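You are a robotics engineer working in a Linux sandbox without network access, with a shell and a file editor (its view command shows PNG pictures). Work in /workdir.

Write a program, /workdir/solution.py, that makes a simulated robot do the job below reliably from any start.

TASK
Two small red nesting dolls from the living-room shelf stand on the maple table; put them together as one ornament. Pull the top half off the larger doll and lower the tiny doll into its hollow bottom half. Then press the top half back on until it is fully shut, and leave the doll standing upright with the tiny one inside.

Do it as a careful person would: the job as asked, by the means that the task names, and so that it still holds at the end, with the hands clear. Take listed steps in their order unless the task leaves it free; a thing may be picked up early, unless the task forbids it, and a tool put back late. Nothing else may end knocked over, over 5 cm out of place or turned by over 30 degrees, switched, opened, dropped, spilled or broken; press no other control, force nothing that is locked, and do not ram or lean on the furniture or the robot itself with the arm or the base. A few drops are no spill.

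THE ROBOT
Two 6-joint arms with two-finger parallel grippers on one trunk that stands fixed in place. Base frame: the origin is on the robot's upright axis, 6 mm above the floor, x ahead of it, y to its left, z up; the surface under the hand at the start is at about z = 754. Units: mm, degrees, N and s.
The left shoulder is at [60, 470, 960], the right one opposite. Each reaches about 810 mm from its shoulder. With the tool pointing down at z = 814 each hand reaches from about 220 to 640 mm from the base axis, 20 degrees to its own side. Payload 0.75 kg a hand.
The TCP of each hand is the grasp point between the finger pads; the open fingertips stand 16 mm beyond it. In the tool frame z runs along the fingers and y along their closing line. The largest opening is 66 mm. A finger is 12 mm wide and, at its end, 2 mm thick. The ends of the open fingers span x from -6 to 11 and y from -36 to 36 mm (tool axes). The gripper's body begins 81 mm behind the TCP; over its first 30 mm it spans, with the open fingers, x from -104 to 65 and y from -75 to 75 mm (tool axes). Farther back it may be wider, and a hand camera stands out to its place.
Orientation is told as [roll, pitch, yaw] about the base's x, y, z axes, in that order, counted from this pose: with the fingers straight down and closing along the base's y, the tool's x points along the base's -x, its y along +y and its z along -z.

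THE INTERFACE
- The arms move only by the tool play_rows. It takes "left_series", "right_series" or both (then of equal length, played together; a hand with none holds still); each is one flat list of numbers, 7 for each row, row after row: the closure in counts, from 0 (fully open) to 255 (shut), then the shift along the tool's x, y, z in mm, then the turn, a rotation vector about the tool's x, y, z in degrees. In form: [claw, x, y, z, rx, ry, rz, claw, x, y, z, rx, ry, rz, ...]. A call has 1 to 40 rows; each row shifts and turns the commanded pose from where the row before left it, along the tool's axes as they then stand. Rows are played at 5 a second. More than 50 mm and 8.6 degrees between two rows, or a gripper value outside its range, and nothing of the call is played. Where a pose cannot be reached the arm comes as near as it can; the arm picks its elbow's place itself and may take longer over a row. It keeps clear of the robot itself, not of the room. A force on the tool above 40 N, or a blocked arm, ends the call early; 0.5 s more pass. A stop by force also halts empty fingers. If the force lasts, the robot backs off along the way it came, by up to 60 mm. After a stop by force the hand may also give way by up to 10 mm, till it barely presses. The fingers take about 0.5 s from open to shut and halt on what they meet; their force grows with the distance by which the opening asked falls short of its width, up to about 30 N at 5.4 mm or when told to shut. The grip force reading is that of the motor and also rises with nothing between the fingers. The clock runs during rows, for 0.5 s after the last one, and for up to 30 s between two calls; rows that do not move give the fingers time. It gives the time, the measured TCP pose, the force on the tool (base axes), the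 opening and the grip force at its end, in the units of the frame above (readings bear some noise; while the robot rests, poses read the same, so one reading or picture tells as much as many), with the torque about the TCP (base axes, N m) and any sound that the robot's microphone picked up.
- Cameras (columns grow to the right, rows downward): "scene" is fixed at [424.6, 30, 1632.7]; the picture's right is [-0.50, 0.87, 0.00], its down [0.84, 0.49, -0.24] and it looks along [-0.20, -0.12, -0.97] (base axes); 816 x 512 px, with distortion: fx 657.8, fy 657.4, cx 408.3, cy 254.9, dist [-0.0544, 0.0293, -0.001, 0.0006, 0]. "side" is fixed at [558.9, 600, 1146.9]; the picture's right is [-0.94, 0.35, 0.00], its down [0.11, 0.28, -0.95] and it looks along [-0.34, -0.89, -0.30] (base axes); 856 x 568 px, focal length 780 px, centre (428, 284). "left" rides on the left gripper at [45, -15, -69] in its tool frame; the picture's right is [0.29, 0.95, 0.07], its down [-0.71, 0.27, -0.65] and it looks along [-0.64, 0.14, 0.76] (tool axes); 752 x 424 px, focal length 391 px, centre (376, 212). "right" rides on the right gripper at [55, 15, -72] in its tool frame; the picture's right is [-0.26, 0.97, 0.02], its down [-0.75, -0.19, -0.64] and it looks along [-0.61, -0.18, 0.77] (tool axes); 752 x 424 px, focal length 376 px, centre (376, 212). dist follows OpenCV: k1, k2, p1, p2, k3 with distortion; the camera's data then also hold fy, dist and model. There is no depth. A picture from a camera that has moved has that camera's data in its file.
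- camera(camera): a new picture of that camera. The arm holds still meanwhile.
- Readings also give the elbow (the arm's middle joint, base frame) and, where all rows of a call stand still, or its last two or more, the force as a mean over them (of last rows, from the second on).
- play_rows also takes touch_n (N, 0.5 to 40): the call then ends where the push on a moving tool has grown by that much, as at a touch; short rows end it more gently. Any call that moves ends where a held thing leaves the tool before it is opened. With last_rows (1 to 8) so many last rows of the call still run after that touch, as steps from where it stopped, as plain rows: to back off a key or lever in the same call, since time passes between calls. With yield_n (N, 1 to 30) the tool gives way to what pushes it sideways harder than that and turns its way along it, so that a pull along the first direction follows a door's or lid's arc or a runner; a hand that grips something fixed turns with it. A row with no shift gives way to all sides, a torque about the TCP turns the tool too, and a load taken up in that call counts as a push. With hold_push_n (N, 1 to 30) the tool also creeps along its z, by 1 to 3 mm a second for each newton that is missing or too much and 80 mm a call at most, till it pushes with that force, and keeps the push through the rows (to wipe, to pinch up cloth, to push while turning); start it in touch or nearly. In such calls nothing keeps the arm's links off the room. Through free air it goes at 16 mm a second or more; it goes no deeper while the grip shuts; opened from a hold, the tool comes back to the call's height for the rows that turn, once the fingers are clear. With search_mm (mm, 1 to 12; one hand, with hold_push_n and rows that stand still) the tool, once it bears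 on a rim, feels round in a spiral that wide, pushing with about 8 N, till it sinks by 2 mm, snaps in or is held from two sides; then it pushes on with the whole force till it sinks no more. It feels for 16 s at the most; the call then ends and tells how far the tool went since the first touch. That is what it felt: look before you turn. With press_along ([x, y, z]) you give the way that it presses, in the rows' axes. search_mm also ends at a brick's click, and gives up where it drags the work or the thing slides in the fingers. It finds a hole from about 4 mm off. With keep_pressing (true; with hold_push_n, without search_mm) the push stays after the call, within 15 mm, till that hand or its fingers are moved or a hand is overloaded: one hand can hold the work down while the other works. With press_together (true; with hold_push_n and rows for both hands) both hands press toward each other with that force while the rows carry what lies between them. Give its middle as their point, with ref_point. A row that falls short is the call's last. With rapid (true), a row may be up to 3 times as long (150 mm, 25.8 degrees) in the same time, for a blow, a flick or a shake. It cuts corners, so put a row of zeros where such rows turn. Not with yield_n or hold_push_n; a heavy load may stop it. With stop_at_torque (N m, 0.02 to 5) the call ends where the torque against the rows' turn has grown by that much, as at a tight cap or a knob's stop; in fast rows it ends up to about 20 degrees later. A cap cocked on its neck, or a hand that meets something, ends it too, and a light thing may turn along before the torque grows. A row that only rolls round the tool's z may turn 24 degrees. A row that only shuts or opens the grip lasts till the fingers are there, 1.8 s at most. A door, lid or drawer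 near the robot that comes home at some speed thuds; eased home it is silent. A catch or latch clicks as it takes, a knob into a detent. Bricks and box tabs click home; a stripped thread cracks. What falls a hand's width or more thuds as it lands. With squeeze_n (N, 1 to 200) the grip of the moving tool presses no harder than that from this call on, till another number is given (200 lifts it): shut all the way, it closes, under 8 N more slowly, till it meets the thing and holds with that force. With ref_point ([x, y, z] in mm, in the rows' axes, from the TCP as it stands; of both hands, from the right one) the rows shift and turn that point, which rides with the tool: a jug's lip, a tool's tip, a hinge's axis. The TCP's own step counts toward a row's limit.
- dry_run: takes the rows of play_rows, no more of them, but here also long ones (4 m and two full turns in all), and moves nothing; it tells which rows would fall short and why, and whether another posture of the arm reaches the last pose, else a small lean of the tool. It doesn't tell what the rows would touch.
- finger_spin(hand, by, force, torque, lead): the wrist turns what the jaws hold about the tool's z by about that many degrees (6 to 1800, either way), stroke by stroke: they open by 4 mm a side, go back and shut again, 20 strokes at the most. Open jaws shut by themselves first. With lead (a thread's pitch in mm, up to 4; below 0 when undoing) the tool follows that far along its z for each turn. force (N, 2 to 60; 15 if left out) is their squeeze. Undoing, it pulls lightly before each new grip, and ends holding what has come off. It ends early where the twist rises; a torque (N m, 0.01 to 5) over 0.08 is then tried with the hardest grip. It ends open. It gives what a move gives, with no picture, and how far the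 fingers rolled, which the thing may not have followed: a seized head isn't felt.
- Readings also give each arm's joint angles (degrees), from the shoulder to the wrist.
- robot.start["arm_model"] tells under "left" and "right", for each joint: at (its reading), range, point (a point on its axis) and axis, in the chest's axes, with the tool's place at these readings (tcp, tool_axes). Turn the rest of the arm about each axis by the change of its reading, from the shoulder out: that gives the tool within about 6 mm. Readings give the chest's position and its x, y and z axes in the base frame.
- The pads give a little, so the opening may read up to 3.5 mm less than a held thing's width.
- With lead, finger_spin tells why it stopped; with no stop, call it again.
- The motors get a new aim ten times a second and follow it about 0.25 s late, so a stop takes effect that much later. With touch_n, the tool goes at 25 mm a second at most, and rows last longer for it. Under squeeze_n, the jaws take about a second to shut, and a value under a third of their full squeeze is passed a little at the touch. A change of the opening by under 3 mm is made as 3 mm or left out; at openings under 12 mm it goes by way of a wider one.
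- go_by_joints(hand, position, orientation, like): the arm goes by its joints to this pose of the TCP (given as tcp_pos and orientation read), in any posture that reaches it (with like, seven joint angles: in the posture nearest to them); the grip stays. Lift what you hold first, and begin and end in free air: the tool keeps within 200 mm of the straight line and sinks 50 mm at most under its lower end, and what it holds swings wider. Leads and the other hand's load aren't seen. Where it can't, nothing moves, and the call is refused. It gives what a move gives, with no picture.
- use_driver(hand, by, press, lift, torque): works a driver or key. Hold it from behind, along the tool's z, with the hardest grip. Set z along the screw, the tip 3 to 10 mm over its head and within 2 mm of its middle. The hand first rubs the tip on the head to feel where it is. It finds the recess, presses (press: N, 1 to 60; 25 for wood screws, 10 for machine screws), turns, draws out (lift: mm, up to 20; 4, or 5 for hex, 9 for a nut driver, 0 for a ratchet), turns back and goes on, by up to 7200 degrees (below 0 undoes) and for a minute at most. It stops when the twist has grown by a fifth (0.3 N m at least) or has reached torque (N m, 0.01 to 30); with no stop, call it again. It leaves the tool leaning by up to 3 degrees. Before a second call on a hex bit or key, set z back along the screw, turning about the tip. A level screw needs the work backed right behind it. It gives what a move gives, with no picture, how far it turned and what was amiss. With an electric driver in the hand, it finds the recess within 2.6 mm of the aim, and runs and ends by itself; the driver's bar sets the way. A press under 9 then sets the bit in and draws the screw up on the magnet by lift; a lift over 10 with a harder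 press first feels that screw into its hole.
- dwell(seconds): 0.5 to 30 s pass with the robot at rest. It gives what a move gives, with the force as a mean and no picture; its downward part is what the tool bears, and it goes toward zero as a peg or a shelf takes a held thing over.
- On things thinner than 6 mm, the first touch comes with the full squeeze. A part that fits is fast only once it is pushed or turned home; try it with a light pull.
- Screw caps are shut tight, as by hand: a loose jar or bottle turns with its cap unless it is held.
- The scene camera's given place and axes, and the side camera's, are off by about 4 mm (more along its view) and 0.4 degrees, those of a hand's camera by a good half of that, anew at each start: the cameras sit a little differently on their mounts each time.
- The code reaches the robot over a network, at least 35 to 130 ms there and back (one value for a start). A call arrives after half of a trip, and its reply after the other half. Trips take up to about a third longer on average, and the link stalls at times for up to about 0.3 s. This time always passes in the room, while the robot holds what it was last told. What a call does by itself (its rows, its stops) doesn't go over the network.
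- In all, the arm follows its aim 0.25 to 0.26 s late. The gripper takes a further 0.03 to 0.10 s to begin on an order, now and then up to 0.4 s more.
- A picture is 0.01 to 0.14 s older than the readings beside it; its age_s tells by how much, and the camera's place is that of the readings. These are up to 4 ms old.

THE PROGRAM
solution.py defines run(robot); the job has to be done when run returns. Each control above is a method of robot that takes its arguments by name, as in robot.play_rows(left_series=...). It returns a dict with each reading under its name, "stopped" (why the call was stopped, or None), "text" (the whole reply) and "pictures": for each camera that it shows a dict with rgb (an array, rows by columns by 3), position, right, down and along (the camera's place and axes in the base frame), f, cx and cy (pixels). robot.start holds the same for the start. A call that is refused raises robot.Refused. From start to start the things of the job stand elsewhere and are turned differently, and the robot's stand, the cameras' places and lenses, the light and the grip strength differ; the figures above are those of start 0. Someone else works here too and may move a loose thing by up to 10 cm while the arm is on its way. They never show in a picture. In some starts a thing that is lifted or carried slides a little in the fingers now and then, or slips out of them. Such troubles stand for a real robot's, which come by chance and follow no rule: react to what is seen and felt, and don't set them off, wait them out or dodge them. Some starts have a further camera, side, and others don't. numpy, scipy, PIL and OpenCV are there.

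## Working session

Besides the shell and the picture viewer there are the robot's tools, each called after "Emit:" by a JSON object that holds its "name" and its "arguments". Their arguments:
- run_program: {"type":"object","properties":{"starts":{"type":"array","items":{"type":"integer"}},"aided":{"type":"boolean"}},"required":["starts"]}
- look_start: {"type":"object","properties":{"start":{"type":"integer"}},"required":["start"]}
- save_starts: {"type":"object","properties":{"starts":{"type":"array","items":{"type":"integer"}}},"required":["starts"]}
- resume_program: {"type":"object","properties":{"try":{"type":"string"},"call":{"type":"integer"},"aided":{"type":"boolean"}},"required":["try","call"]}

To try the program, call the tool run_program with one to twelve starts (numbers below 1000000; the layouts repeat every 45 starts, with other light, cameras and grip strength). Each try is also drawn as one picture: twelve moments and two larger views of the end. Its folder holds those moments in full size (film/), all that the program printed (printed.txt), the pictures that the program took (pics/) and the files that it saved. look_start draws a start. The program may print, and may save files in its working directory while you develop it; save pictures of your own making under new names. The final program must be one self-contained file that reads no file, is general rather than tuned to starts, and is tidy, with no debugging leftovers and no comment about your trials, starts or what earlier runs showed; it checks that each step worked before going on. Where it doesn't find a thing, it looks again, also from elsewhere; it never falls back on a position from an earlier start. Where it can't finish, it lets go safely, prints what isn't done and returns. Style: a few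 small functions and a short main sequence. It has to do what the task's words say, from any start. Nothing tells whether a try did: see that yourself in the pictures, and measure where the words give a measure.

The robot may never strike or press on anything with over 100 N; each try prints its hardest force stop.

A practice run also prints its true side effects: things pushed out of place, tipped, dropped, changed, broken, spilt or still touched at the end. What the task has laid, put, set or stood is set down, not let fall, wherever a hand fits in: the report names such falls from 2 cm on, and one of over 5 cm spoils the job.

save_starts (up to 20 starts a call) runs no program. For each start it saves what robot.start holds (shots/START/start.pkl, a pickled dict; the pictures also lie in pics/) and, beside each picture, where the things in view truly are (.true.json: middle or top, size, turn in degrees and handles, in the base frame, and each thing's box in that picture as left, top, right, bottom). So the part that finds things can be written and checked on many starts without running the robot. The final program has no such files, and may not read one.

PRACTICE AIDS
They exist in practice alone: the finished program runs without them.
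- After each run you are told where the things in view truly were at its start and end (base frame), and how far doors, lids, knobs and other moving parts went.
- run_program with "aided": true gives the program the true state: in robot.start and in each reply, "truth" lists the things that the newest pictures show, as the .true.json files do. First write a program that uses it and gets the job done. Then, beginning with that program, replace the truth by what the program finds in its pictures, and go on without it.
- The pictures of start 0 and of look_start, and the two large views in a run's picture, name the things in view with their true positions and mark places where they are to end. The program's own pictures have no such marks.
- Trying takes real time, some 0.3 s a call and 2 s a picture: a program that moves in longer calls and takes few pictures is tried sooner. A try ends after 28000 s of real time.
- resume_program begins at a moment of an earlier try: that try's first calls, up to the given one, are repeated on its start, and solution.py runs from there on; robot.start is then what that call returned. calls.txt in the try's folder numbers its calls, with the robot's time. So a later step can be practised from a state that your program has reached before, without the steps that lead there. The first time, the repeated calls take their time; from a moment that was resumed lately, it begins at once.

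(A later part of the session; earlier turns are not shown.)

```bash
cd /workdir && wc -l src/*.py && cat src/1_head.py src/3_arm.py
```

```text
   48 src/1_head.py
  216 src/2_vis.py
  232 src/3_arm.py
  101 src/4_plan.py
  555 src/5_job.py
   53 src/dbg.py
 1205 total
"""Nests the tiny doll in the larger one.

One hand, the holder, keeps the larger doll's bottom half (the cup) still. The other, the worker,
pulls the top off, stands it aside, lowers the tiny doll into the cup and presses the top back on.
The arms' readings are too coarse for this, so each step is guided and checked by fitting the
dolls' shape to pictures. Units: mm, degrees and N.
"""
from collections import namedtuple
from contextlib import suppress
from itertools import product

import cv2
import numpy as np
from numpy.linalg import norm
from scipy.interpolate import PchipInterpolator
from scipy.ndimage import binary_fill_holes, map_coordinates
from scipy.optimize import linear_sum_assignment
from scipy.spatial.transform import Rotation

UP = np.array([0.0, 0.0, 1.0])
FLAT = np.array([1.0, 1.0, 0.0])
LEVEL = np.eye(3)


class Trouble(Exception):
    """A step did not work."""


def unit(v):
    return v / norm(v, axis=-1, keepdims=True)


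def cheapest(options):
    return min(options, key=lambda option: option[0])


def turn(axes, degrees):
    return Rotation.from_euler(axes, degrees, degrees=True).as_matrix()


def rotvec(R):
    return Rotation.from_matrix(R).as_rotvec(degrees=True)


def matrix(vector):
    return Rotation.from_rotvec(vector, degrees=True).as_matrix()


# ---------------------------------------------------------------- moving

FLANGE = np.array([[0, 0, 1.0], [0, 1, 0], [-1, 0, 0]])
UPPER_ARM, FOREARM, HAND = np.array([59.55, 0, 300]), 300.0, 199.75
PAD_GIVE = 0.8  # in a light grip the opening reads so much too small
TIP = np.array([9.0, 0, 16])  # the fingertips' lower corner (tool axes)

# Per joint: the lead that its aim needs against weight and friction, and its N m per degree.
SAG = np.array([0, -0.65, 0.06, -0.1, -0.25, 0])
FRICTION = np.array([0.18, 1.3, 0.38, 0.12, 0.19, 0.15])
STIFFNESS = np.array([3.8, 2.5, 5, 0.5, 4, 1])


def attitude(heading, pitch):
    """Axes of a tool that points along a heading, so far below level, with its camera beneath."""
    return turn("ZY", [heading, pitch]) @ FLANGE


class Link:
    """The robot's controls, with its newest readings and the poses that the hands were told."""

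    def __init__(self, robot, listener):
        self.robot, self.listener = robot, listener
        self.reading, self.aims = dict(robot.start), {}

    def call(self, control, **arguments):
        try:
            reply = getattr(self.robot, control)(**arguments)
        except self.robot.Refused as refusal:
            raise Trouble(f"the robot refused: {refusal}")
        self.reading.update(reply)
        self.listener(str(reply.get("heard")))
        if reply.get("stopped"):
            self.aims = {hand: aim for hand, aim in self.aims.items()
                         if f"{hand}_series" not in arguments and f"{hand} hand" not in reply["stopped"]}
            raise Trouble(reply["stopped"])
        return reply

    def picture(self, camera):
        return self.call("camera", camera=camera)["pictures"][camera]


class Arm:
    """One arm with its gripper and camera, steered joint by joint."""

    def __init__(self, link, name):
        self.link, self.name, self.reading = link, name, link.reading
        self.side = 1 if name == "right" else -1
        self.mirror = np.array([self.side, 1, 1, self.side, 1, self.side])
        self.shoulder = np.array([60, -470.0 * self.side, 960])
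        self.part = self.held = None  # what the hand holds, and its fit in the tool's axes
        self.failures = []  # places and headings at which a grip went wrong
        self.claw, self.sag, self.practice = 0, SAG.copy(), np.zeros(6)
        # How the room appears shifted and tilted to this arm, whose readings are not true.
        self.bias, self.tilt = np.zeros(3), LEVEL
        self.camera_shift = self.calibrate()

    @property
    def pos(self):
        return np.array(self.reading[self.name + "_tcp_pos"])

    @property
    def axes(self):
        return turn("xyz", self.reading[self.name + "_orientation"]) * [-1, 1, -1]

    @property
    def aim(self):
        return self.link.aims.get(self.name) or (self.pos, self.axes)

    @property
    def width(self):
        return self.reading[self.name + "_grip_width"]

    @property
    def joints(self):
        return self.ik(self.pos, self.axes, np.delete(self.reading[self.name + "_joint angles"], 2))

    @property
    def load(self):
        """Where the held part is by this arm's readings."""
        return Fit(self.held.score, self.pos + self.axes @ self.held.p, self.axes @ self.held.R)

    @load.setter
    def load(self, fit):
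        self.held = Fit(fit.score, self.axes.T @ (fit.p - self.pos), self.axes.T @ fit.R)

    def fk(self, q):
        q = q * self.mirror
        upper = turn("ZY", q[:2])
        fore = upper @ turn("Y", q[2] - 90)
        hand = fore @ turn("XYX", q[3:])
        return self.shoulder + upper @ UPPER_ARM + FOREARM * fore[:, 0] + HAND * hand[:, 0], hand @ FLANGE

    def ik(self, p, R, like=None):
        """Joint angles for a pose, or the outstretched arm for one that is too far off."""
        wrist, upper = p - HAND * R[:, 2] - self.shoulder, norm(UPPER_ARM)
        far = min(norm(wrist), upper + FOREARM - 0.1)
        swing, lean, crook = np.degrees(np.arctan2([wrist[1], norm(wrist[:2]), UPPER_ARM[0]],
                                                   [wrist[0], wrist[2], UPPER_ARM[2]]))
        lift = lean - crook - np.degrees(np.arccos((upper**2 + far**2 - FOREARM**2) / (2 * upper * far)))
        elbow = crook + np.degrees(np.arccos((far**2 - upper**2 - FOREARM**2) / (2 * upper * FOREARM)))
        fore = turn("ZY", [swing, lift + elbow - 90])
        hand = Rotation.from_matrix(fore.T @ R @ FLANGE.T).as_euler("XYX", degrees=True)
        q = np.r_[swing, lift, elbow, hand] * self.mirror
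        flipped = np.r_[q[:3], q[3] % 360 - 180, -q[4], q[5] % 360 - 180]
        return flipped if like is not None and norm(flipped - like) < norm(q - like) else q

    def jacobian(self):
        """The TCP's mm per degree of each joint."""
        q = self.joints
        return np.array([self.fk(q + d)[0] - self.fk(q - d)[0] for d in 0.5 * np.eye(6)]).T

    def play(self, poses, **options):
        """Plays one row for each pose."""
        for first in range(0, len(poses), 40):
            (at, axes), rows = self.aim, []
            for p, R in poses[first:first + 40]:
                shift, spin = (axes.T @ (p - at)).round(1), rotvec(axes.T @ R).round(2)
                rows += [self.claw, *shift.tolist(), *spin.tolist()]
                at, axes = at + axes @ shift, axes @ matrix(spin)
            self.link.call("play_rows", **{self.name + "_series": rows}, **options)
            self.link.aims[self.name] = at, axes

    def path(self, first, last, count):
        """Poses along a line between two postures. The hand stays level, and pitches down on the
        way to spare the wrist a flip; where that doesn't help, it turns as its joints do."""
        swing = [self.fk(q) for q in np.linspace(first, last, count + 1)]
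        line = np.linspace(swing[0][0], swing[-1][0], count + 1)
        ends = [Rotation.from_matrix(swing[k][1] @ FLANGE.T).as_euler("ZXY", degrees=True) for k in (0, -1)]
        bow = np.outer(np.sin(np.linspace(0, np.pi, count + 1)), (0, 0, 1))
        paths = [(35, list(zip(line, [R for _, R in swing])))]
        for dip in range(0, 50, 10):
            poses = list(zip(line, turn("ZXY", np.linspace(*ends, count + 1) + dip * bow) @ FLANGE))
            jump = abs(np.diff([self.ik(*pose) for pose in poses], axis=0)).max()
            paths.append((max(jump, 10) + 0.3 * dip, poses))
        return cheapest(paths)[1]

    def step(self, change, pace=10, push=0, free=True):
        """Turns the joints by `change`, at `pace` mm a row, bearing down with `push` newtons.

        Moves through free air teach it how far each joint sags."""
        q = self.joints
        lead = self.sag + FRICTION * np.tanh(change / 0.05)
        load = -push * np.degrees(self.jacobian()[2]) / 1000 / STIFFNESS
        count = int(max(norm(self.fk(q + change)[0] - self.pos) / pace, norm(change) / 6)) + 1
        poses = self.path(q + lead + load, q + lead + load + change, count)
        if count > 4:  # on a long way the shoulder may turn back, and its friction with it
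            postures = np.array([self.ik(*pose) for pose in poses])
            way = np.tanh(np.gradient(postures[:, 1]) / 0.1)
            postures[:, 1] += self.sag[1] + FRICTION[1] * way - lead[1]
            poses = [self.fk(posture) for posture in postures]
        self.play(spaced([self.aim] + poses[count == 1:]) + poses[-1:])
        if free:
            moved = abs(change) > 0.1
            self.sag += moved * (q + change - self.joints) / np.minimum(self.practice + 1, 6)
            self.sag, self.practice = np.clip(self.sag, SAG - 2, SAG + 2), self.practice + moved

    def nudge(self, shift, **options):
        """A small shift that leaves the sticky shoulder joint where it is."""
        weights = np.array([0.5, 0, 0.7, 1, 1, 0])
        J = self.jacobian() * weights
        self.step(weights * (J.T @ np.linalg.solve(J @ J.T + 0.3 * LEVEL, shift)), **options)

    def go(self, p, R, pace=30, **options):
        self.step(self.ik(p, R) - self.joints, pace, **options)

    def reach(self, p, R, within=0.9):
        """Goes to a pose nearby and corrects until the readings agree."""
        for _ in range(10):
            if norm(p - self.pos) > 5 or norm(rotvec(R.T @ self.axes)) > 2:
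                self.go(p, R, 10)
            elif norm(p - self.pos) > within:
                self.nudge(p - self.pos)
        if norm(p - self.pos) > within + 8:
            raise Trouble(f"the {self.name} hand cannot get to {p.round()}")

    def bear(self, push):
        """Stays where it is and bears down with so many newtons."""
        self.step(np.zeros(6), push=push, free=False)

    def open(self, width=66):
        self.claw = int(np.clip((66 - width) / 0.261, 0, 255))
        self.play([self.aim] * 2)

    def shut(self, force):
        self.claw = 255
        self.play([self.aim] * 2, squeeze_n=force)

    def let_go(self):
        """Opens the fingers a little and backs the hand away."""
        self.open(self.width + 14)
        self.part = self.held = None
        for up, pace in ((10, 5), (25, 15)):
            self.go(self.pos - 25 * self.axes[:, 2] + up * UP, self.axes, pace)

    def calibrate(self):
        """The error in the camera's given place (tool axes), from how it sees the open fingers."""
        view, points, normals = View(self.reading["pictures"][self.name]), [], []
        for side, corner in product((-1, 1), (0, 1, 3)):
            a, b = (FINGER[corner:corner + 2] * [1, side, 1]) @ self.axes.T + self.pos
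            points.append(a + np.linspace(0.15, 0.85, 10)[:, None] * (b - a))
            normals.append(side * unit(np.cross(b - a, points[-1] - view.eye)))
        points, normals = np.vstack(points), np.vstack(normals)
        band, fits = np.zeros(len(points), bool), []
        for shift in np.outer((0, -4, 4, -8, 8), view.axes[2]):
            shift += view.slide(points + shift, normals, band, 35)
            for window in (16, 12, 8, 5, 3):
                miss, J, _ = view.edges(points + shift, normals, band, window)
                shift += robust_solve(J, miss, window, np.full(3, 0.05))
            fits.append(Fit((abs(miss) < 1.1).mean(), shift, LEVEL))
        return -self.axes.T @ best(fits).p

    def look(self):
        """A new picture from this hand, with its own fingers masked."""
        view = View(self.link.picture(self.name), self.axes @ self.camera_shift)
        finger = FINGER - [0, 33 - self.width / 2, 0]
        finger[[0, 4]] += [[1], [0.7]] * (finger[[0, 4]] - finger[[1, 3]])
        for side in (-1, 1):
            view.hide((finger * [1, side, 1]) @ self.axes.T + self.pos)
        return view


def spaced(poses):
    """The poses after the first, with more put in where one row would be too long."""
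    filled = []
    for (p0, R0), (p1, R1) in zip(poses, poses[1:]):
        spin = rotvec(R0.T @ R1)
        count = int(max(norm(p1 - p0) / 45, norm(spin) / 8)) + 1
        filled += [(p0 + t * (p1 - p0), R0 @ matrix(t * spin)) for t in np.arange(1, count + 1) / count]
    return filled
```

```bash
cd /workdir && cat src/5_job.py
```

```text
# ---------------------------------------------------------------- finding

USUAL_SIZE, USUAL_TABLE = 55.0, 760.0  # first guesses only; both are then measured
GOOD_FIT, FAIR_FIT = 0.45, 0.35
# Poses high at an arm's own side (x, y and heading for the right one), its camera on the table.
LOOKOUTS = [(300, -280, 45), (420, -380, 90), (330, -520, -30)]


def rise(arm):
    arm.go(np.r_[arm.pos[:2], max(arm.pos[2], USUAL_TABLE + 130)], arm.axes)


def stand_by(arm, lookout=LOOKOUTS[0]):
    x, y, heading = lookout
    rise(arm)
    arm.go(np.array([x, y * arm.side, USUAL_TABLE + 230]), attitude(heading * arm.side, 90), 40)


class Finder:
    """Keeps track of the dolls' size and of where their parts are."""

    def __init__(self, robot):
        self.link = Link(robot, self.listen)
        self.holder, self.worker = self.arms = [Arm(self.link, "left"), Arm(self.link, "right")]
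        self.size, self.sized = USUAL_SIZE, False  # the larger doll's height
        self.parts = {DOLL, TINY}  # what there is apart from each other
        self.places, self.misses = {}, []  # where parts were last seen, and sought in vain
        self.joined = True  # whether the top is fast on the cup

    def listen(self, sounds):
        """The halves part with a pop and go home with a snap, though either may go unheard."""
        if "pop" in sounds or "snap" in sounds:
            self.joined = sounds.rfind("snap") > sounds.rfind("pop")

    def views(self):
        """Pictures of the table: from the scene camera, then also from the free hands elsewhere."""
        yield View(self.link.picture("scene"))
        for lookout, arm in product(LOOKOUTS, self.arms):
            if not arm.part:
                stand_by(arm, lookout)
                yield View(self.link.picture("scene"))
                yield arm.look()

    def unlikeness(self, part, place, diameter):
        """How badly a red spot suits a part, by its size and by where the part was before."""
        odd_size = ((diameter / (0.45 * part.scale * self.size) - 1) / 0.15) ** 2
        moved = norm(place - self.places.get(part, place))
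        missed = sum(what is part and norm(place - where) < 20 for what, where in self.misses)
        remote = moved > 400 or min(norm(place - arm.shoulder) for arm in self.arms) > 800
        return min(odd_size, 3) + np.sqrt(moved / 20) + 2 * missed + 9 * remote

    def survey(self, view):
        """Notes the places of the loose parts that a picture shows, and returns these parts."""
        parts = list(self.parts - {CUP} - {arm.part for arm in self.arms})
        spots = [(head - 30 * UP, diameter) for head, diameter in view.heads(USUAL_TABLE + 30)
                 if CUP not in self.parts or norm((head - self.places[CUP]) * FLAT) > 20]
        costs = np.full((len(parts), len(spots) + 2), 9.0)
        for (i, part), (rank, spot) in product(enumerate(parts), enumerate(spots)):
            costs[i, rank] = self.unlikeness(part, *spot) + rank / 2
        found = {part: spots[k][0] for part, k in zip(parts, linear_sum_assignment(costs)[1]) if k < len(spots)}
        print("   survey", *[np.r_[p[:2], d].round().astype(int) for p, d in spots], *["%s %s" % (k.name[:3], v[:2].astype(int)) for k, v in found.items()])  # DEBUG
        self.places.update(found)
        return set(found)

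    def find(self, *parts):
        missing = set(parts)
        for view in self.views():
            missing -= self.survey(view)
            if not missing:
                return
        self.misses.clear()
        raise Trouble(f"the {missing.pop().name} is nowhere to be seen")

    def see(self, arm, part, guess, doubt):
        """Finds a part with a hand's camera."""
        fit = arm.look().fit(part, self.size, guess.p, guess.R, doubt)
        if fit.score < GOOD_FIT:
            raise Trouble(f"the {arm.name} camera does not show the {part.name} where it should be")
        return fit

    def look_at(self, arm, part, place, heading):
        """Brings a hand's camera near a place and sees how the part stands or lies there."""
        if strain(arm, place, heading, WORKER_PITCH) > 100:
            raise Trouble(f"the {part.name} is out of reach")
        guess, R = place + arm.bias, attitude(heading, 66)
        arm.open()
        arm.go(guess + turn("z", heading) @ (-80, 0, 80) - R @ TIP, R)
        view = arm.look()
        fits = [view.fit(part, self.size, guess, arm.tilt, 45, 25)]
        if fits[0].score < 0.75:
            for azimuth in range(0, 360, 30):
                R = arm.tilt @ turn("ZY", [azimuth, part.lying])
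                length = (part.high - part.low - 0.2) * R[:, 2] * FLAT
                p = guess + part.scale * self.size * (0.3 * UP - length)
                fits.append(view.fit(part, self.size, p, R, 40, 25))
        fit = best([fits[0]._replace(score=fits[0].score + 0.05)] + fits[1:])
        if fit.score < 0.55:
            self.misses.append((part, place))
            raise Trouble(f"the {part.name} is not where it was")
        return fit

    def in_cup(self, part):
        """Whether the holder's camera shows a part just above the cup's seam."""
        guess = raised(self.holder.load, SEAM * self.size + 2)
        return self.holder.look().fit(part, self.size, guess.p, guess.R, 4).score > GOOD_FIT


# ---------------------------------------------------------------- taking and setting down

# A point of the tool is put so high on a part's axis; R is the tool's axes in the part's.
Grip = namedtuple("Grip", "point height R")
# The stages of closing in: the hand's offset (tool axes) and lean, its tolerance, the fit's doubt.
APPROACH = [((12, 0, -45), 13, 4, 20), ((-2, 0, -4), 0, 2, 10)] + 3 * [((0, 0, 0), 0, 0.9, 5)]
SQUEEZE = {DOLL: 200, TOP: 200, CUP: 200, TINY: 18}


def grip_pose(fit, grip, offset=(0, 0, 0), lean=0):
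    R = fit.R @ grip.R @ turn("y", lean)
    return raised(fit, grip.height).p + R @ np.subtract(offset, grip.point), R


class Handler(Finder):
    """Takes parts, carries them and stands them on the table."""

    def close_in(self, arm, part, fit, grip, stages):
        """Brings the open fingers round a part, looking anew at each stage, and shuts them lightly."""
        arm.open(BELLY * part.scale * self.size + 17)
        for offset, lean, within, doubt in stages:
            arm.reach(*grip_pose(fit, grip, offset, lean), within)
            fit = self.see(arm, part, fit, doubt)
            if norm(grip_pose(fit, grip)[0] - arm.pos) < 1.3:
                break
        arm.shut(8)
        return fit

    def measure(self, arm, fit, R):
        """Gauges the larger doll's belly between the fingers' pads, since a picture has no scale."""
        for _ in range(3):
            fit = self.close_in(arm, DOLL, fit, Grip((4, 0, 10), 0.33 * self.size, R), APPROACH[2 * self.sized:3])
            change = (arm.width + PAD_GIVE) / BELLY - self.size
            print("   caliper", arm.name, arm.width, "H %.1f" % (self.size + change))  # DEBUG
            if abs(change) > 10:
                break
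            self.size, self.sized = self.size + change, True
            arm.open(BELLY * self.size + 17)
            fit = self.see(arm, DOLL, fit, 15)
            if abs(change) < 1.4:
                return fit
        self.size, self.sized = USUAL_SIZE, False
        raise Trouble("the fingers have missed the larger doll")

    def grasp(self, arm, part, fit, grip, stages):
        fit = self.close_in(arm, part, fit, grip, stages)
        print('   light', part.name, '%.1f' % (arm.width + PAD_GIVE - BELLY * part.scale * self.size))  # DEBUG
        if not -3 < arm.width + PAD_GIVE - BELLY * part.scale * self.size < 2:
            raise Trouble(f"the {arm.name} hand has no good hold of the {part.name}")
        arm.shut(SQUEEZE[part])
        arm.part, arm.load = part, fit

    def take(self, arm, part, place, heading):
        """Grips a standing part: the holder below the seam, the worker above it."""
        R = attitude(heading, HOLDER_PITCH if arm is self.holder else WORKER_PITCH)
        fit, stages = self.look_at(arm, part, place, heading), APPROACH
        self.require_standing(arm, part, fit)
        arm.failures.append((place, heading))
        if not self.sized:
            fit, stages = self.measure(arm, fit, R), APPROACH[2:]
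        if arm is self.holder:
            grip = Grip(TIP - (0, 0, 0.7), 0.3 * self.size - 10.3, R)
        else:
            heights = {DOLL: SEAM * self.size + 2.5, TOP: 3.5, TINY: 0.47 * TINY.scale * self.size}
            grip = Grip(TIP + (1, 0, -1), heights[part], R)
        self.grasp(arm, part, fit, grip, stages)
        arm.bias, arm.tilt = arm.load.p - place, arm.load.R
        arm.failures.pop()

    def check_load(self, view):
        """Sees how the worker's load now sits in the fingers."""
        arm = self.worker
        fit = view.fit(arm.part, self.size, arm.load.p, arm.load.R, 8)
        if fit.score < GOOD_FIT:
            raise Trouble(f"the {arm.part.name} has slid in the {arm.name} hand")
        arm.load = fit
        print("      . held", arm.held.p, np.degrees(np.cross(UP, attitude(0, WORKER_PITCH) @ arm.held.R[:, 2]))[:2], arm.width)  # DEBUG
        return fit

    def upright(self, place, heading):
        """The worker's pose that holds its load upright at a place, leaning by 8 degrees at most."""
        arm = self.worker
        R = arm.tilt @ attitude(heading, WORKER_PITCH)
        lean = np.degrees(np.cross(R @ arm.held.R[:, 2], arm.tilt[:, 2]))
        R = matrix(lean * 8 / max(norm(lean), 8)) @ R
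        return place - R @ arm.held.p, R

    def carry(self, place, heading, lift):
        """Lifts the worker's load and brings it over a place as this arm reads it."""
        arm = self.worker
        arm.reach(arm.pos + (place[2] + lift - arm.load.p[2]) * UP, arm.axes, 4)
        arm.go(*self.upright(place + lift * UP, heading), 20)

    def lower(self, p, R):
        """Lowers the worker toward a pose until its load is held up. Tells whether it was."""
        arm = self.worker
        arm.reach(p + 10 * UP, R, 3)
        for depth in range(-2, 17, 3):
            arm.go(p - depth * UP, R, 3, free=False)
            if arm.pos[2] > p[2] - depth + 2.5:
                arm.bear(0)
                return True
        arm.go(p, R)
        return False

    def set_down(self, place, heading):
        """Carries the worker's load to a place and lowers it. Tells whether it stands there."""
        arm = self.worker
        self.carry(place + arm.bias, heading, 58 if arm.part is DOLL else 48)
        with suppress(Trouble):
            self.check_load(arm.look())
        borne = self.lower(*self.upright(place + arm.bias, heading))
        self.places[arm.part], arm.bias = place, arm.load.p - place
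        return borne

    def others(self, part):
        """Discs for the other parts."""
        return np.vstack([NOTHING] + [disc(self.places[other], 17 * other.scale) for other in self.parts - {part}])

    def require_standing(self, arm, part, fit):
        """Where a part lies, begins to stand it up and has the step start over."""
        if stands(fit.R):
            return
        fit = fit._replace(p=fit.p - arm.bias)
        if self.holder.part and norm(self.holder.pos - fit.p) < 300:
            self.holder.let_go()
        free = [arm for arm in self.arms if not arm.part]
        for arm in free:
            stand_by(arm)
        self.stand_up(free, part, fit)
        raise Trouble(f"the {part.name} had fallen over")

    def stand_up(self, arms, part, fit):
        """Grips a lying part from its head's side and stands it up. Where no arm gets round to that
        side, turns it on the table so that one does."""
        place, azimuth = np.r_[fit.p[:2], USUAL_TABLE], np.degrees(np.arctan2(fit.R[1, 2], fit.R[0, 2]))
        _, arm, facing, pitch = plan_lying(arms, place, azimuth, self.others(part))
        print("   lying %.1f" % _, arm.name, facing, pitch, "azimuth", azimuth)  # DEBUG
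        self.worker, self.holder = arm, self.arms[arm is self.arms[0]]
        height = 7 if part is TOP else 0.38 * part.scale * self.size
        grip = Grip((4, 0, 9), height, attitude(0, pitch - part.lying) @ turn("z", facing))
        fit = Fit(0, fit.p + arm.bias, arm.tilt @ turn("ZY", [azimuth, part.lying]))
        p, R = grip_pose(fit, grip, (25, 0, -110))
        arm.go(p + 70 * UP, R)
        self.grasp(arm, part, fit, grip, [((25, 0, -110), 0, 6, 40), ((12, 0, -45), 0, 4, 20)] + APPROACH[1:])
        rest, lay = arm.pos, arm.axes
        arm.reach(rest + 45 * UP, lay, 4)
        spots = [place + turn("z", angle) @ (r, 0, 0) for angle, r in product(range(0, 360, 45), (0, 50))]
        if facing == 0 and pitch > 110:
            _, heading, spot = cheapest((*easiest_heading(arm, spot, self.others(part), NOTHING), spot) for spot in spots)
            self.set_down(spot, heading)
        else:
            _, by = cheapest((strain_at(arm, rest, turn("z", by) @ lay) + abs(by) / 100
                              + plan_lying(arms, place, azimuth + by, self.others(part))[0], by)
                             for by in range(-150, 151, 15) if by)
            self.lower(rest, turn("z", by) @ lay)
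        arm.let_go()


# ---------------------------------------------------------------- the job

class Job(Handler):
    """The steps of the job. Each can be begun again after trouble."""

    def __init__(self, robot):
        super().__init__(robot)
        self.plan = self.home = self.home_heading = self.top_heading = None
        self.cup = None  # the bottom half as the worker sees it
        self.aloft = self.nested = False

    def note_halves(self, apart):
        self.parts = ({TOP, CUP} if apart else {DOLL}) | (set() if self.nested else {TINY})

    def heading_for(self, part, place, liked=None):
        holder_hand = footprint(self.plan.place, self.plan.holder_heading, WHOLE_HAND)
        return easiest_heading(self.worker, place, self.others(part),
                               holder_hand if self.holder.part else NOTHING, liked)

    def adopt(self, plan):
        self.plan, self.worker, self.holder = plan, plan.worker, plan.holder

    def put_aside(self):
        """Stands the worker's load on a free spot that is out of both hands' ways."""
        part, plan, view = self.worker.part, self.plan, View(self.link.picture("scene"))
        self.survey(view)
        ways = [footprint(plan.place, plan.heading, LOW_PARTS)]
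        for other in self.parts - {part, CUP}:
            heading = self.heading_for(other, self.places[other], plan.heading)[1]
            ways += [footprint(self.places[other], heading, LOW_PARTS), disc(self.places[other], 30)]
        options = []
        for angle, radius in product(range(0, 360, 30), (0, 60, 90)):
            spot = self.home + turn("z", angle) @ (radius, 0, 0)
            cost, heading = self.heading_for(part, spot, plan.heading)
            cost += crowding(disc(spot, 17), np.vstack(ways)) + view.clutter(spot) + radius / 100
            options.append((cost, heading, spot))
        _, heading, spot = cheapest(options)
        self.set_down(spot, heading)
        self.worker.let_go()
        return heading

    def hold_halves(self):
        """Has the worker grip the top where it sits on the cup, and the holder the cup."""
        if self.holder.part:
            self.take(self.worker, TOP, self.plan.place + SEAM * self.size * UP, self.plan.heading)
        else:
            self.find(*self.parts)
            place = self.places[DOLL]
            self.adopt(make_plan(self.arms, place, None if self.nested else self.places[TINY], MEETING_PLACES))
            heading = self.plan.heading if self.plan.place is place else self.heading_for(DOLL, place)[1]
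            self.take(self.worker, DOLL, place, heading)
            if self.home is None:
                self.home, self.home_heading = place, heading
            if self.plan.place is not place:
                self.aloft = not self.set_down(self.plan.place, self.plan.heading)
            self.take(self.holder, DOLL, self.plan.place, self.plan.holder_heading)
            self.holder.part, self.holder.load = CUP, self.see(self.holder, DOLL, self.holder.load, 6)
            self.worker.part, self.worker.load = TOP, raised(self.worker.load, SEAM * self.size)
        self.cup = raised(self.check_load(self.worker.look()), -SEAM * self.size)._replace(R=self.worker.tilt)
        self.places[TOP] = self.places[CUP] = self.plan.place

    def fetch(self, part, liked):
        """Has the worker take a part. If that is awkward, the holder first leaves the cup."""
        self.find(part)
        place = self.places[part]
        plan = plan_in_turn(self.arms, self.places[CUP], place)
        if self.holder.part and not self.aloft and self.heading_for(part, place)[0] > plan.cost + 2:
            self.holder.let_go()
        if not self.holder.part:
            for arm in self.arms:
                stand_by(arm)
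            self.adopt(plan)
        self.take(self.worker, part, place, self.heading_for(part, place, liked)[1])
        if not self.holder.part:
            self.cup = Fit(0, plan.place + self.worker.bias, self.worker.tilt)
            self.carry(self.cup.p - turn("z", plan.heading) @ (70, 0, 0), plan.heading, 70)
            self.take(self.holder, CUP, plan.place, plan.holder_heading)

    def sightings(self, doubt):
        """For each hand's camera: its view, and in it the worker's load and the cup."""
        part, near, far = self.worker.part, self.worker.look(), self.holder.look()
        load = self.check_load(near)
        near.hide(outline(near.eye, part, self.size, load.p, load.R)[0])
        cup = near.fit(CUP, self.size, self.cup.p, self.cup.R, doubt)
        gap = load.p - (cup if cup.score > FAIR_FIT else self.cup).p
        far_cup = far.refine(CUP, self.size, self.holder.load.p, self.holder.load.R)
        across = far_cup.R @ self.cup.R.T
        far_load = far.fit(part, self.size, far_cup.p + across @ gap, across @ load.R, 5)
        for a, b in ((load, cup), (far_load, far_cup)): DBG.append(" ".join(map(str, (b.R.T @ (a.p - raised(b, SEAM * self.size).p), rotvec(b.R.T @ a.R)[:2].round().astype(int), "%.2f %.2f" % (a.score, b.score)))))  # DEBUG
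        sightings = [(view, *fits) for view, *fits in ((near, load, cup), (far, far_load, far_cup))
                     if all(fit.score > FAIR_FIT for fit in fits)]
        if not sightings:
            raise Trouble(f"neither hand sees the {part.name} at the bottom half")
        return sightings

    def offset(self, doubt=10):
        """How far the base of the worker's load is from the middle of the cup's seam.

        Each camera counts mostly across its line of sight; the last estimate fills in the rest."""
        seam, sightings = SEAM * self.size, self.sightings(doubt)
        weights = LEVEL * (2.2 / doubt) ** 2
        total = weights @ self.cup.R.T @ (self.worker.load.p - raised(self.cup, seam).p)
        for view, load, cup in sightings:
            sight = cup.R.T @ unit(load.p - view.eye)
            weight = LEVEL - 0.98 * np.outer(sight, sight)
            weights += weight
            total += weight @ cup.R.T @ (load.p - raised(cup, seam).p)
        offset = np.linalg.solve(weights, total)
        print("    H", DBG[-1], "W", DBG[-2], "=", offset, _truth(_TR[0]))  # DEBUG
        self.cup = raised(self.cup._replace(p=self.worker.load.p - self.cup.R @ offset), -seam)
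        return offset

    def over_cup(self, height):
        return self.upright(raised(self.cup, SEAM * self.size + height).p, self.plan.heading)

    def bring(self, height):
        """Carries the worker's load to the cup and then over it, so far above the seam."""
        before, self.worker.tilt = turn("z", self.plan.holder_heading) @ (48, 0, 0), self.cup.R
        self.carry(self.cup.p + before, self.plan.heading, SEAM * self.size + height)
        self.offset(25)
        self.worker.reach(*self.over_cup(height), 2)

    def hover(self, height, within):
        """Centres the worker's load over the cup, its base so far above the seam."""
        for attempt in range(10):
            if norm((self.offset() - height * UP) * [1, 1, 0.5]) < within + attempt / 12:
                return
            self.worker.reach(*self.over_cup(height), 0.7 * within)
        raise Trouble(f"the {self.worker.part.name} could not be centred over the bottom half")

    def pull(self):
        """Draws the halves apart, harder and harder, until they are seen to part."""
        seat, R = self.worker.pos, self.worker.axes
        for force in range(0, 30, 4):
            self.holder.bear(force / 2)
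            self.worker.go(seat + 12 * UP, R, 4, push=-force, free=False)
            if force:
                self.holder.bear(0)
            if self.offset()[2] > 4:
                self.joined = False
                return
        raise Trouble("the top did not come off")

    def crack(self):
        view, part = self.worker.look(), self.worker.part
        crack = view.crack(self.size, raised(self.check_load(view), (SEAM - part.low) * self.size))
        print("   crack %.2f" % crack)  # DEBUG
        return crack

    def press(self):
        """Presses the top down, harder and harder, until it is home or proves to sit on the lip."""
        for force in range(0, 26, 5):
            self.worker.bear(force)
            miss = self.offset()
            if force >= 10 and not self.joined:
                self.joined = miss[2] < 1.8 and self.crack() < 0.008 * force
            if self.joined or force >= 10 and miss[2] > LIP * self.size - 0.5:
                break
        self.worker.bear(5 * self.joined)
        return miss

    def require_shut(self):
        if not self.joined or self.crack() > 0.3:
            self.joined = False
            raise Trouble("the top has come loose again")

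    def open_doll(self):
        self.hold_halves()
        self.offset()  # DEBUG
        self.pull()
        self.note_halves(apart=True)
        self.top_heading = self.put_aside()

    def sink(self):
        """Lowers the tiny doll as far into the cup as the fingers allow. Tells whether it went in."""
        arm = self.worker
        room = (arm.pos + arm.axes @ TIP - arm.load.p)[2] - LIP * self.size - 3
        arm.reach(*self.over_cup(0), 1.5)
        p, R = self.over_cup(-room)
        arm.go(p, R, 3, free=False)
        print("   sink room %.1f short %.1f" % (room, arm.pos[2] - p[2]))  # DEBUG
        self.holder.look()  # DEBUG
        return arm.pos[2] - p[2] < room - 3

    def nest_tiny(self):
        self.fetch(TINY, self.plan.heading)
        self.bring(17)
        for _ in range(4):
            self.hover(8, 1.5)
            if self.sink():
                self.worker.let_go()
                self.places[TINY], self.nested = self.plan.place, self.in_cup(HEAD)
                break
            self.worker.reach(*self.over_cup(12), 2)
        if not self.nested:
            raise Trouble("the tiny doll is not in the bottom half")
        self.note_halves(apart=True)

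    def close_doll(self):
        if TOP in self.parts:
            self.fetch(TOP, self.top_heading)
            self.bring(21)
            self.hover(19, 2.5)
        else:
            self.hold_halves()
        descent = -4.5 * UP
        for _ in range(10):
            self.hover(LIP * self.size + 2.5, 0.8)
            self.worker.nudge(descent, free=False)
            miss = self.press()
            if self.joined:
                self.places[DOLL] = self.plan.place
                return self.note_halves(apart=False)
            descent[:2] = np.clip(descent[:2] - 0.4 * miss[:2], -1.5, 1.5)
        raise Trouble("the top does not go on")

    def leave_standing(self):
        """Leaves the shut doll where it stood, sees that it is upright and clears the hands."""
        arm = self.worker
        if self.holder.part:
            if not arm.part:
                self.hold_halves()
            self.require_shut()
            self.holder.open(self.holder.width + 14)
            arm.bear(0)
            self.holder.let_go()
            arm.part, arm.load = DOLL, raised(arm.load, -SEAM * self.size)
        else:
            self.find(DOLL)
        heading = self.heading_for(DOLL, self.places[DOLL], self.plan.heading)[1]
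        if norm(self.places[DOLL] - self.home) > 25:
            if not arm.part:
                self.take(arm, DOLL, self.places[DOLL], heading)
            stand_by(self.holder)
            heading = self.heading_for(DOLL, self.home, self.home_heading)[1]
            self.set_down(self.home, heading)
        if arm.part:
            self.require_shut()
        arm.let_go()
        self.require_standing(arm, DOLL, self.look_at(arm, DOLL, self.places[DOLL], heading))
        for arm in self.arms:
            stand_by(arm)
        if not self.joined:
            raise Trouble("the top has come loose again")

    def recover(self):
        """After trouble: sets down the worker's load, clears the free hands and takes stock."""
        for arm in self.arms:
            arm.practice[:] = 0
            if arm.part and arm.width < 8:
                self.places[arm.part], arm.part = np.r_[(arm.load.p - arm.bias)[:2], USUAL_TABLE], None
        self.note_halves(apart=not self.joined)
        if self.worker.part is DOLL and not self.joined:
            self.worker.part, self.worker.load = TOP, raised(self.worker.load, SEAM * self.size)
        for arm in self.arms:
            if not arm.part or arm is self.worker and arm.part not in self.parts:
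                arm.look()  # DEBUG
                arm.let_go()
                stand_by(arm)
        if self.worker.part is DOLL:
            self.set_down(self.home, self.heading_for(DOLL, self.home, self.home_heading)[1])
            self.worker.let_go()
        elif self.worker.part:
            self.put_aside()
        stand_by(self.worker)
        if self.holder.part and not self.joined:
            covered = self.in_cup(TOP)
            self.nested = self.nested or not covered and self.in_cup(HEAD)
            self.note_halves(apart=not covered)


def run(robot):
    job = Job(robot)
    for attempt in range(6):
        try:
            if attempt:
                job.recover()
            if DOLL in job.parts and not job.nested:
                job.open_doll()
            if not job.nested:
                job.nest_tiny()
            if not job.joined:
                job.close_doll()
            job.leave_standing()
            print("done")
            return
        except Trouble as trouble:
            print(trouble)
    print("not done")
```

```bash
cd /workdir && cat src/2_vis.py
```

```text
# ---------------------------------------------------------------- seeing

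# The dolls' profile, in parts of their height.
HEIGHTS = np.r_[np.linspace(0, 0.95, 20), 0.98, 0.995, 1]
RADII = np.array([.21, .2264, .2415, .2562, .2698, .2796, .2848, .287, .2862, .2826, .2768, .269,
                  .257, .2418, .229, .2199, .2121, .2008, .1797, .1356, .0863, .043, 0])
ARC = np.r_[0, np.cumsum(np.hypot(np.diff(HEIGHTS), np.diff(RADII)))]
PROFILE = PchipInterpolator(ARC, np.c_[RADII, HEIGHTS])
BELLY, SEAM, LIP, GOLD_BANDS = 2 * RADII.max(), 0.451, 0.053, (0.064, 0.633)
MOUTH_RADIUS, MOUTH_HEIGHT = 0.222, 0.51
CIRCLE = np.array([[np.cos(a), np.sin(a), 0] for a in np.arange(0, 2 * np.pi, 0.09)])

# A part's size against the larger doll, its stretch of the profile, and its tilt when it lies.
Part = namedtuple("Part", "name scale low high lying")
DOLL, TINY = Part("larger doll", 1, 0, 1, 92), Part("tiny doll", 0.654, 0, 1, 98)
TOP, CUP = Part("top half", 1, SEAM, 1, 106), Part("bottom half", 1, 0, SEAM, 80)
HEAD = Part("tiny doll's head", TINY.scale, 0.7, 1, None)

# How well a part matches a picture (0 to 1), the middle of its base and its axes.
Fit = namedtuple("Fit", "score p R")

# Corners of a fully open finger as the hand's camera sees it (tool axes).
FINGER = np.array([[-13.6, 36.8, -20.3], [-0.55, 33.2, 16], [9.05, 33.2, 16], [9.05, 35.8, 16],
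                   [16.5, 51.4, -20.3]])


def flanks(eye, part):
    """Points and normals where the line of sight grazes a part of unit size."""
    ends = np.interp([part.low + 0.02, part.high - 0.002], HEIGHTS, ARC)
    arc = np.linspace(*ends, int(60 * (part.high - part.low)))
    (r, z), (dr, dz) = PROFILE(arc).T, unit(PROFILE(arc, 1)).T
    graze = (r * dz - (z - eye[2]) * dr) / (dz * norm(eye[:2]))
    r, z, dr, dz, graze = np.tile(np.array([r, z, dr, dz, graze])[:, abs(graze) < 1], 2)
    a = np.arctan2(eye[1], eye[0]) + np.arccos(graze) * np.repeat([1, -1], len(r) // 2)
    return np.c_[r * np.cos(a), r * np.sin(a), z], np.c_[dz * np.cos(a), dz * np.sin(a), -dr]


def ring(eye, z, side, radius=None):
    """Points and normals of a ring round a part: its near side (1), its far side (-1) or all (0).

    The normals of a side point toward the part's base, and those of a whole ring outward."""
    arc = np.interp(z, HEIGHTS, ARC)
    points, (dr, dz) = (radius or PROFILE(arc)[0]) * CIRCLE + z * UP, unit(PROFILE(arc, 1))
    shown = side * ((dz * CIRCLE - dr * UP) * unit(eye - points)).sum(1) >= 0.1 * abs(side)
    return points[shown], (side or 1) * unit(np.cross(points - eye, np.cross(UP, CIRCLE)))[shown]


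def outline(eye, part, size, p, R):
    """Points of a part's visible edges and bands, their normals, and which lie on a band."""
    size = size * part.scale
    eye = R.T @ (eye - p) / size + part.low * UP
    beneath = eye[2] < {TOP: 0.15, HEAD: -9}.get(part, 0)
    edges = [flanks(eye, part), ring(eye, part.low, -1 if beneath else 1)]
    if part == TOP and beneath:
        edges.append(ring(eye, SEAM, 1))
    if part == CUP:
        points, normals = ring(eye, SEAM, 1)
        edges.append((points, -normals))
        if eye[2] > 1:
            edges.append(ring(eye, MOUTH_HEIGHT, 0, MOUTH_RADIUS))
    bands = [ring(eye, z, 1) for z in GOLD_BANDS if part.low < z < part.high]
    points, normals = map(np.vstack, zip(*edges, *bands))
    on_band = np.arange(len(points)) >= sum(len(edge) for edge, _ in edges)
    return (points - part.low * UP) * size @ R.T + p, normals @ R.T, on_band


def raised(fit, height):
    return fit._replace(p=fit.p + height * fit.R[:, 2])


def stands(R):
    return R[2, 2] > 0.7


def best(fits):
    return max(fits, key=lambda fit: fit.score)


def robust_solve(J, miss, window, stiffness, prior=0):
    """Least squares for J x = miss that discounts outliers and leans toward a prior."""
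    x = np.zeros(J.shape[1])
    for spread in window / np.array([2, 3, 4]):
        weighted = J.T * (miss <= window) / (1 + ((miss - J @ x) / spread) ** 2)
        x = np.linalg.solve(weighted @ J + np.diag(stiffness), weighted @ miss + stiffness * prior)
    return x


class View:
    """A picture with its camera. A doll is darker or redder than whatever lies behind it."""

    def __init__(self, picture, shift=0):
        self.eye = np.array(picture["position"]) + shift
        self.axes = np.array([picture[k] for k in ("right", "down", "along")])
        self.f = picture["f"]
        self.lens = (np.array([[self.f, 0, picture["cx"] - 0.5],
                               [0, picture.get("fy", self.f), picture["cy"] - 0.5], [0, 0, 1]]),
                     np.float64(picture.get("dist", [0] * 5)))
        r, g, _ = cv2.split(cv2.GaussianBlur(np.float32(picture["rgb"]), (0, 0), 0.8))
        self.light, self.red = np.maximum(1.3 * g - 0.3 * r, -5), r - g
        self.redness = np.log((r + 15) / (g + 15))
        self.tone = cv2.GaussianBlur(np.log(g + 15) - 1.5 * self.redness, (0, 0), 2)
        self.free = np.ones(r.shape, np.uint8)

    def project(self, points):
        local = (np.atleast_2d(points) - self.eye) @ self.axes.T
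        return cv2.projectPoints(local, np.zeros(3), np.zeros(3), *self.lens)[0][:, 0]

    def at_height(self, pixel, z):
        ray = np.r_[cv2.undistortPoints(np.float64([[pixel]]), *self.lens)[0, 0], 1] @ self.axes
        return self.eye + ray * (z - self.eye[2]) / min(ray[2], -0.01)

    def hide(self, corners):
        polygon = [cv2.convexHull(self.project(corners).round().astype(np.int32))]
        cv2.fillPoly(self.free, polygon, 0)
        cv2.polylines(self.free, polygon, True, 0, 11)

    def slide(self, points, normals, band, window):
        """The shift across the view, within so many pixels, that best lays an outline on edges."""
        at = self.project(points)
        n = unit(self.project(points + 0.1 * normals) - at)
        at, n = np.r_[at - 2 * n * band[:, None], (at + 2 * n)[band]], np.r_[n, -n[band]]
        pad = 2 * window + 2
        slope = np.array(np.gradient(self.tone)[::-1])
        slope *= self.free / (np.hypot(*slope) + 0.04)
        slope = np.pad(slope, [(0, 0), (pad, pad), (pad, pad)])
        near = ((at > -window) & (at < np.array(self.free.shape[::-1]) + window)).all(1)
        votes = np.zeros((2 * window + 1,) * 2, np.float32)
        for (x, y), (a, b) in zip(at[near].round().astype(int) + pad, n[near].tolist()):
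            patch = slope[:, y - window:y + window + 1, x - window:x + window + 1]
            votes += a * patch[0] + b * patch[1]
        pixels = np.array(cv2.minMaxLoc(votes)[3]) - window
        return pixels @ self.axes[:2] * ((points.mean(0) - self.eye) @ self.axes[2]) / self.f

    def edges(self, points, normals, band, window):
        """For each point: pixels to its edge, pixels per mm of shift, and whether it is in view."""
        at = self.project(points)
        n = unit(self.project(points + 0.1 * normals) - at)
        steps = np.arange(-window - 3, window + 3.01, 0.25)
        probes = np.moveaxis(at[:, None] + steps[:, None] * n[:, None], 2, 0)[::-1]
        light, red = (map_coordinates(m, probes, order=1, mode="nearest")
                      for m in (self.light, self.red))
        free = map_coordinates(self.free, probes, order=0)[:, 12:-12] > 0
        ridge = light[:, 12:-12] - np.maximum(light[:, 24:], light[:, :-24])
        step = np.maximum(light[:, 16:-8] - light[:, 8:-16], red[:, 8:-16] - red[:, 16:-8])
        strength = np.where(band[:, None], ridge, step) * free
        seen = free[:, free.shape[1] // 2]
        miss = np.where(seen & (strength.max(1) > 5), steps[12:-12][strength.argmax(1)], 1e3)
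        J = np.stack([10 * ((self.project(points + 0.1 * d) - at) * n).sum(1) for d in LEVEL], 1)
        return miss, J, seen

    def refine(self, part, size, p, R, windows=(9, 6, 4, 3, 2, 3)):
        """Settles a part's pose on the nearby edges."""
        expected, stiffness = R, np.repeat([1e-3, 0.9, 0.9 if stands(R) else 0.02], [3, 2, 1])
        for window in windows:
            points, normals, band = outline(self.eye, part, size, p, R)
            miss, J, seen = self.edges(points, normals, band, window)
            J = np.c_[J, np.radians(np.cross(points - p, J))]
            x = robust_solve(J, miss, window, stiffness, np.r_[0, 0, 0, rotvec(expected @ R.T)])
            p, R = p + x[:3], matrix(x[3:]) @ R
        return Fit((abs(miss) < 1.1).sum() / max(seen.sum(), min(0.6 * len(seen), 75)), p, R)

    def fit(self, part, size, p, R, doubt, rise=np.inf):
        """The best pose of a part within about `doubt` mm of p, and within `rise` of its height."""
        half = R[:, 2] * size * part.scale * (part.high - part.low) / 2
        sight, fits = p + half - self.eye, [Fit(0, p, R), self.refine(part, size, p, R)]
        depths = int(doubt / norm(sight) / 0.06) + 1
        for k in range(-depths, depths + 1):
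            guess = p + sight * (1.06 ** k - 1)
            for window in (int(doubt * self.f / norm(sight)), 8):
                guess = guess + self.slide(*outline(self.eye, part, size, guess, R), window)
            fits.append(self.refine(part, size, guess, R))
        return best(fit for fit in fits if norm(fit.p - p) < 1.5 * doubt + 5 and abs(fit.p - p)[2] < rise)

    def crack(self, size, top):
        """Width times darkness of the line under the top's rim, which all but vanishes when shut."""
        x, y, _ = top.R.T @ (self.eye - top.p)
        a, z = np.meshgrid(np.arctan2(y, x) + np.linspace(-0.9, 0.9, 90), np.arange(-4, 3, 0.1))
        r = size * np.interp(SEAM, HEIGHTS, RADII)
        wall = np.dstack([r * np.cos(a), r * np.sin(a), z]).reshape(-1, 3) @ top.R.T + top.p
        shade = map_coordinates(self.light + 1.3 * self.red, self.project(wall).T[::-1], order=1)
        shade = np.log(shade.reshape(len(z), 9, -1).mean(2) + 5)
        return np.median(cv2.morphologyEx(shade, cv2.MORPH_BLACKHAT, np.ones((31, 1))).sum(0)) / 10

    def clutter(self, place):
        """A cost that grows as the table round a place is less evenly coloured."""
        around = [place + (x, y, 0) for x, y in product(range(-25, 26, 5), repeat=2)]
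        redness = map_coordinates(self.redness, self.project(around).T[::-1], order=1)
        return min((redness.std() / 0.08) ** 2, 3)

    def heads(self, z):
        """Place and diameter of each small, dark red spot at about that height, roundest first."""
        blurred = cv2.GaussianBlur(self.redness, (0, 0), 3.5)
        excess = cv2.morphologyEx(blurred, cv2.MORPH_TOPHAT, np.ones((61, 61), np.uint8))
        peaks = (blurred == cv2.dilate(blurred, np.ones((15, 15), np.uint8))) & (excess > 0.1)
        grid, found = np.mgrid[-30:31, -30:31], []
        r = np.hypot(*grid)
        for peak in np.argwhere(peaks & (self.free > 0)):
            scale = self.f / ((self.at_height(peak[::-1], z) - self.eye) @ self.axes[2])
            pixels = peak[:, None, None] + scale * grid
            redness, light = (cv2.medianBlur(map_coordinates(m, pixels, order=1, mode="nearest"), 5)
                              for m in (self.redness, self.light))
            core, ring = r < 5, abs(r - 27) < 3
            redness -= np.median(redness[ring])
            contrast, mottle = np.median(redness[core]), np.percentile(abs(redness[ring]), 60)
            shade = np.median(light[core]) / max(np.median(light[ring]), 1)
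            if scale > 0.3 and 0.11 < contrast < 0.62 and mottle < 0.1 and shade < 0.78:
                labels = cv2.connectedComponents(np.uint8(redness > contrast / 2), connectivity=4)[1]
                spot = binary_fill_holes(labels == np.bincount(labels[core])[1:].argmax() + 1)
                diameter = 2 * np.sqrt(spot.sum() / np.pi)
                spread = np.sqrt(8 * grid[:, spot].var(axis=1).sum()) / diameter
                place = self.at_height(pixels[::-1, spot].mean(1), z)
                if 11 < diameter < 33 and spread < 1.4 and all(norm(place - s[1]) > 12 for s in found):
                    found.append((spread + 0.1 * shade, place, diameter))
        return [spot[1:] for spot in sorted(found, key=lambda spot: spot[0])]
```

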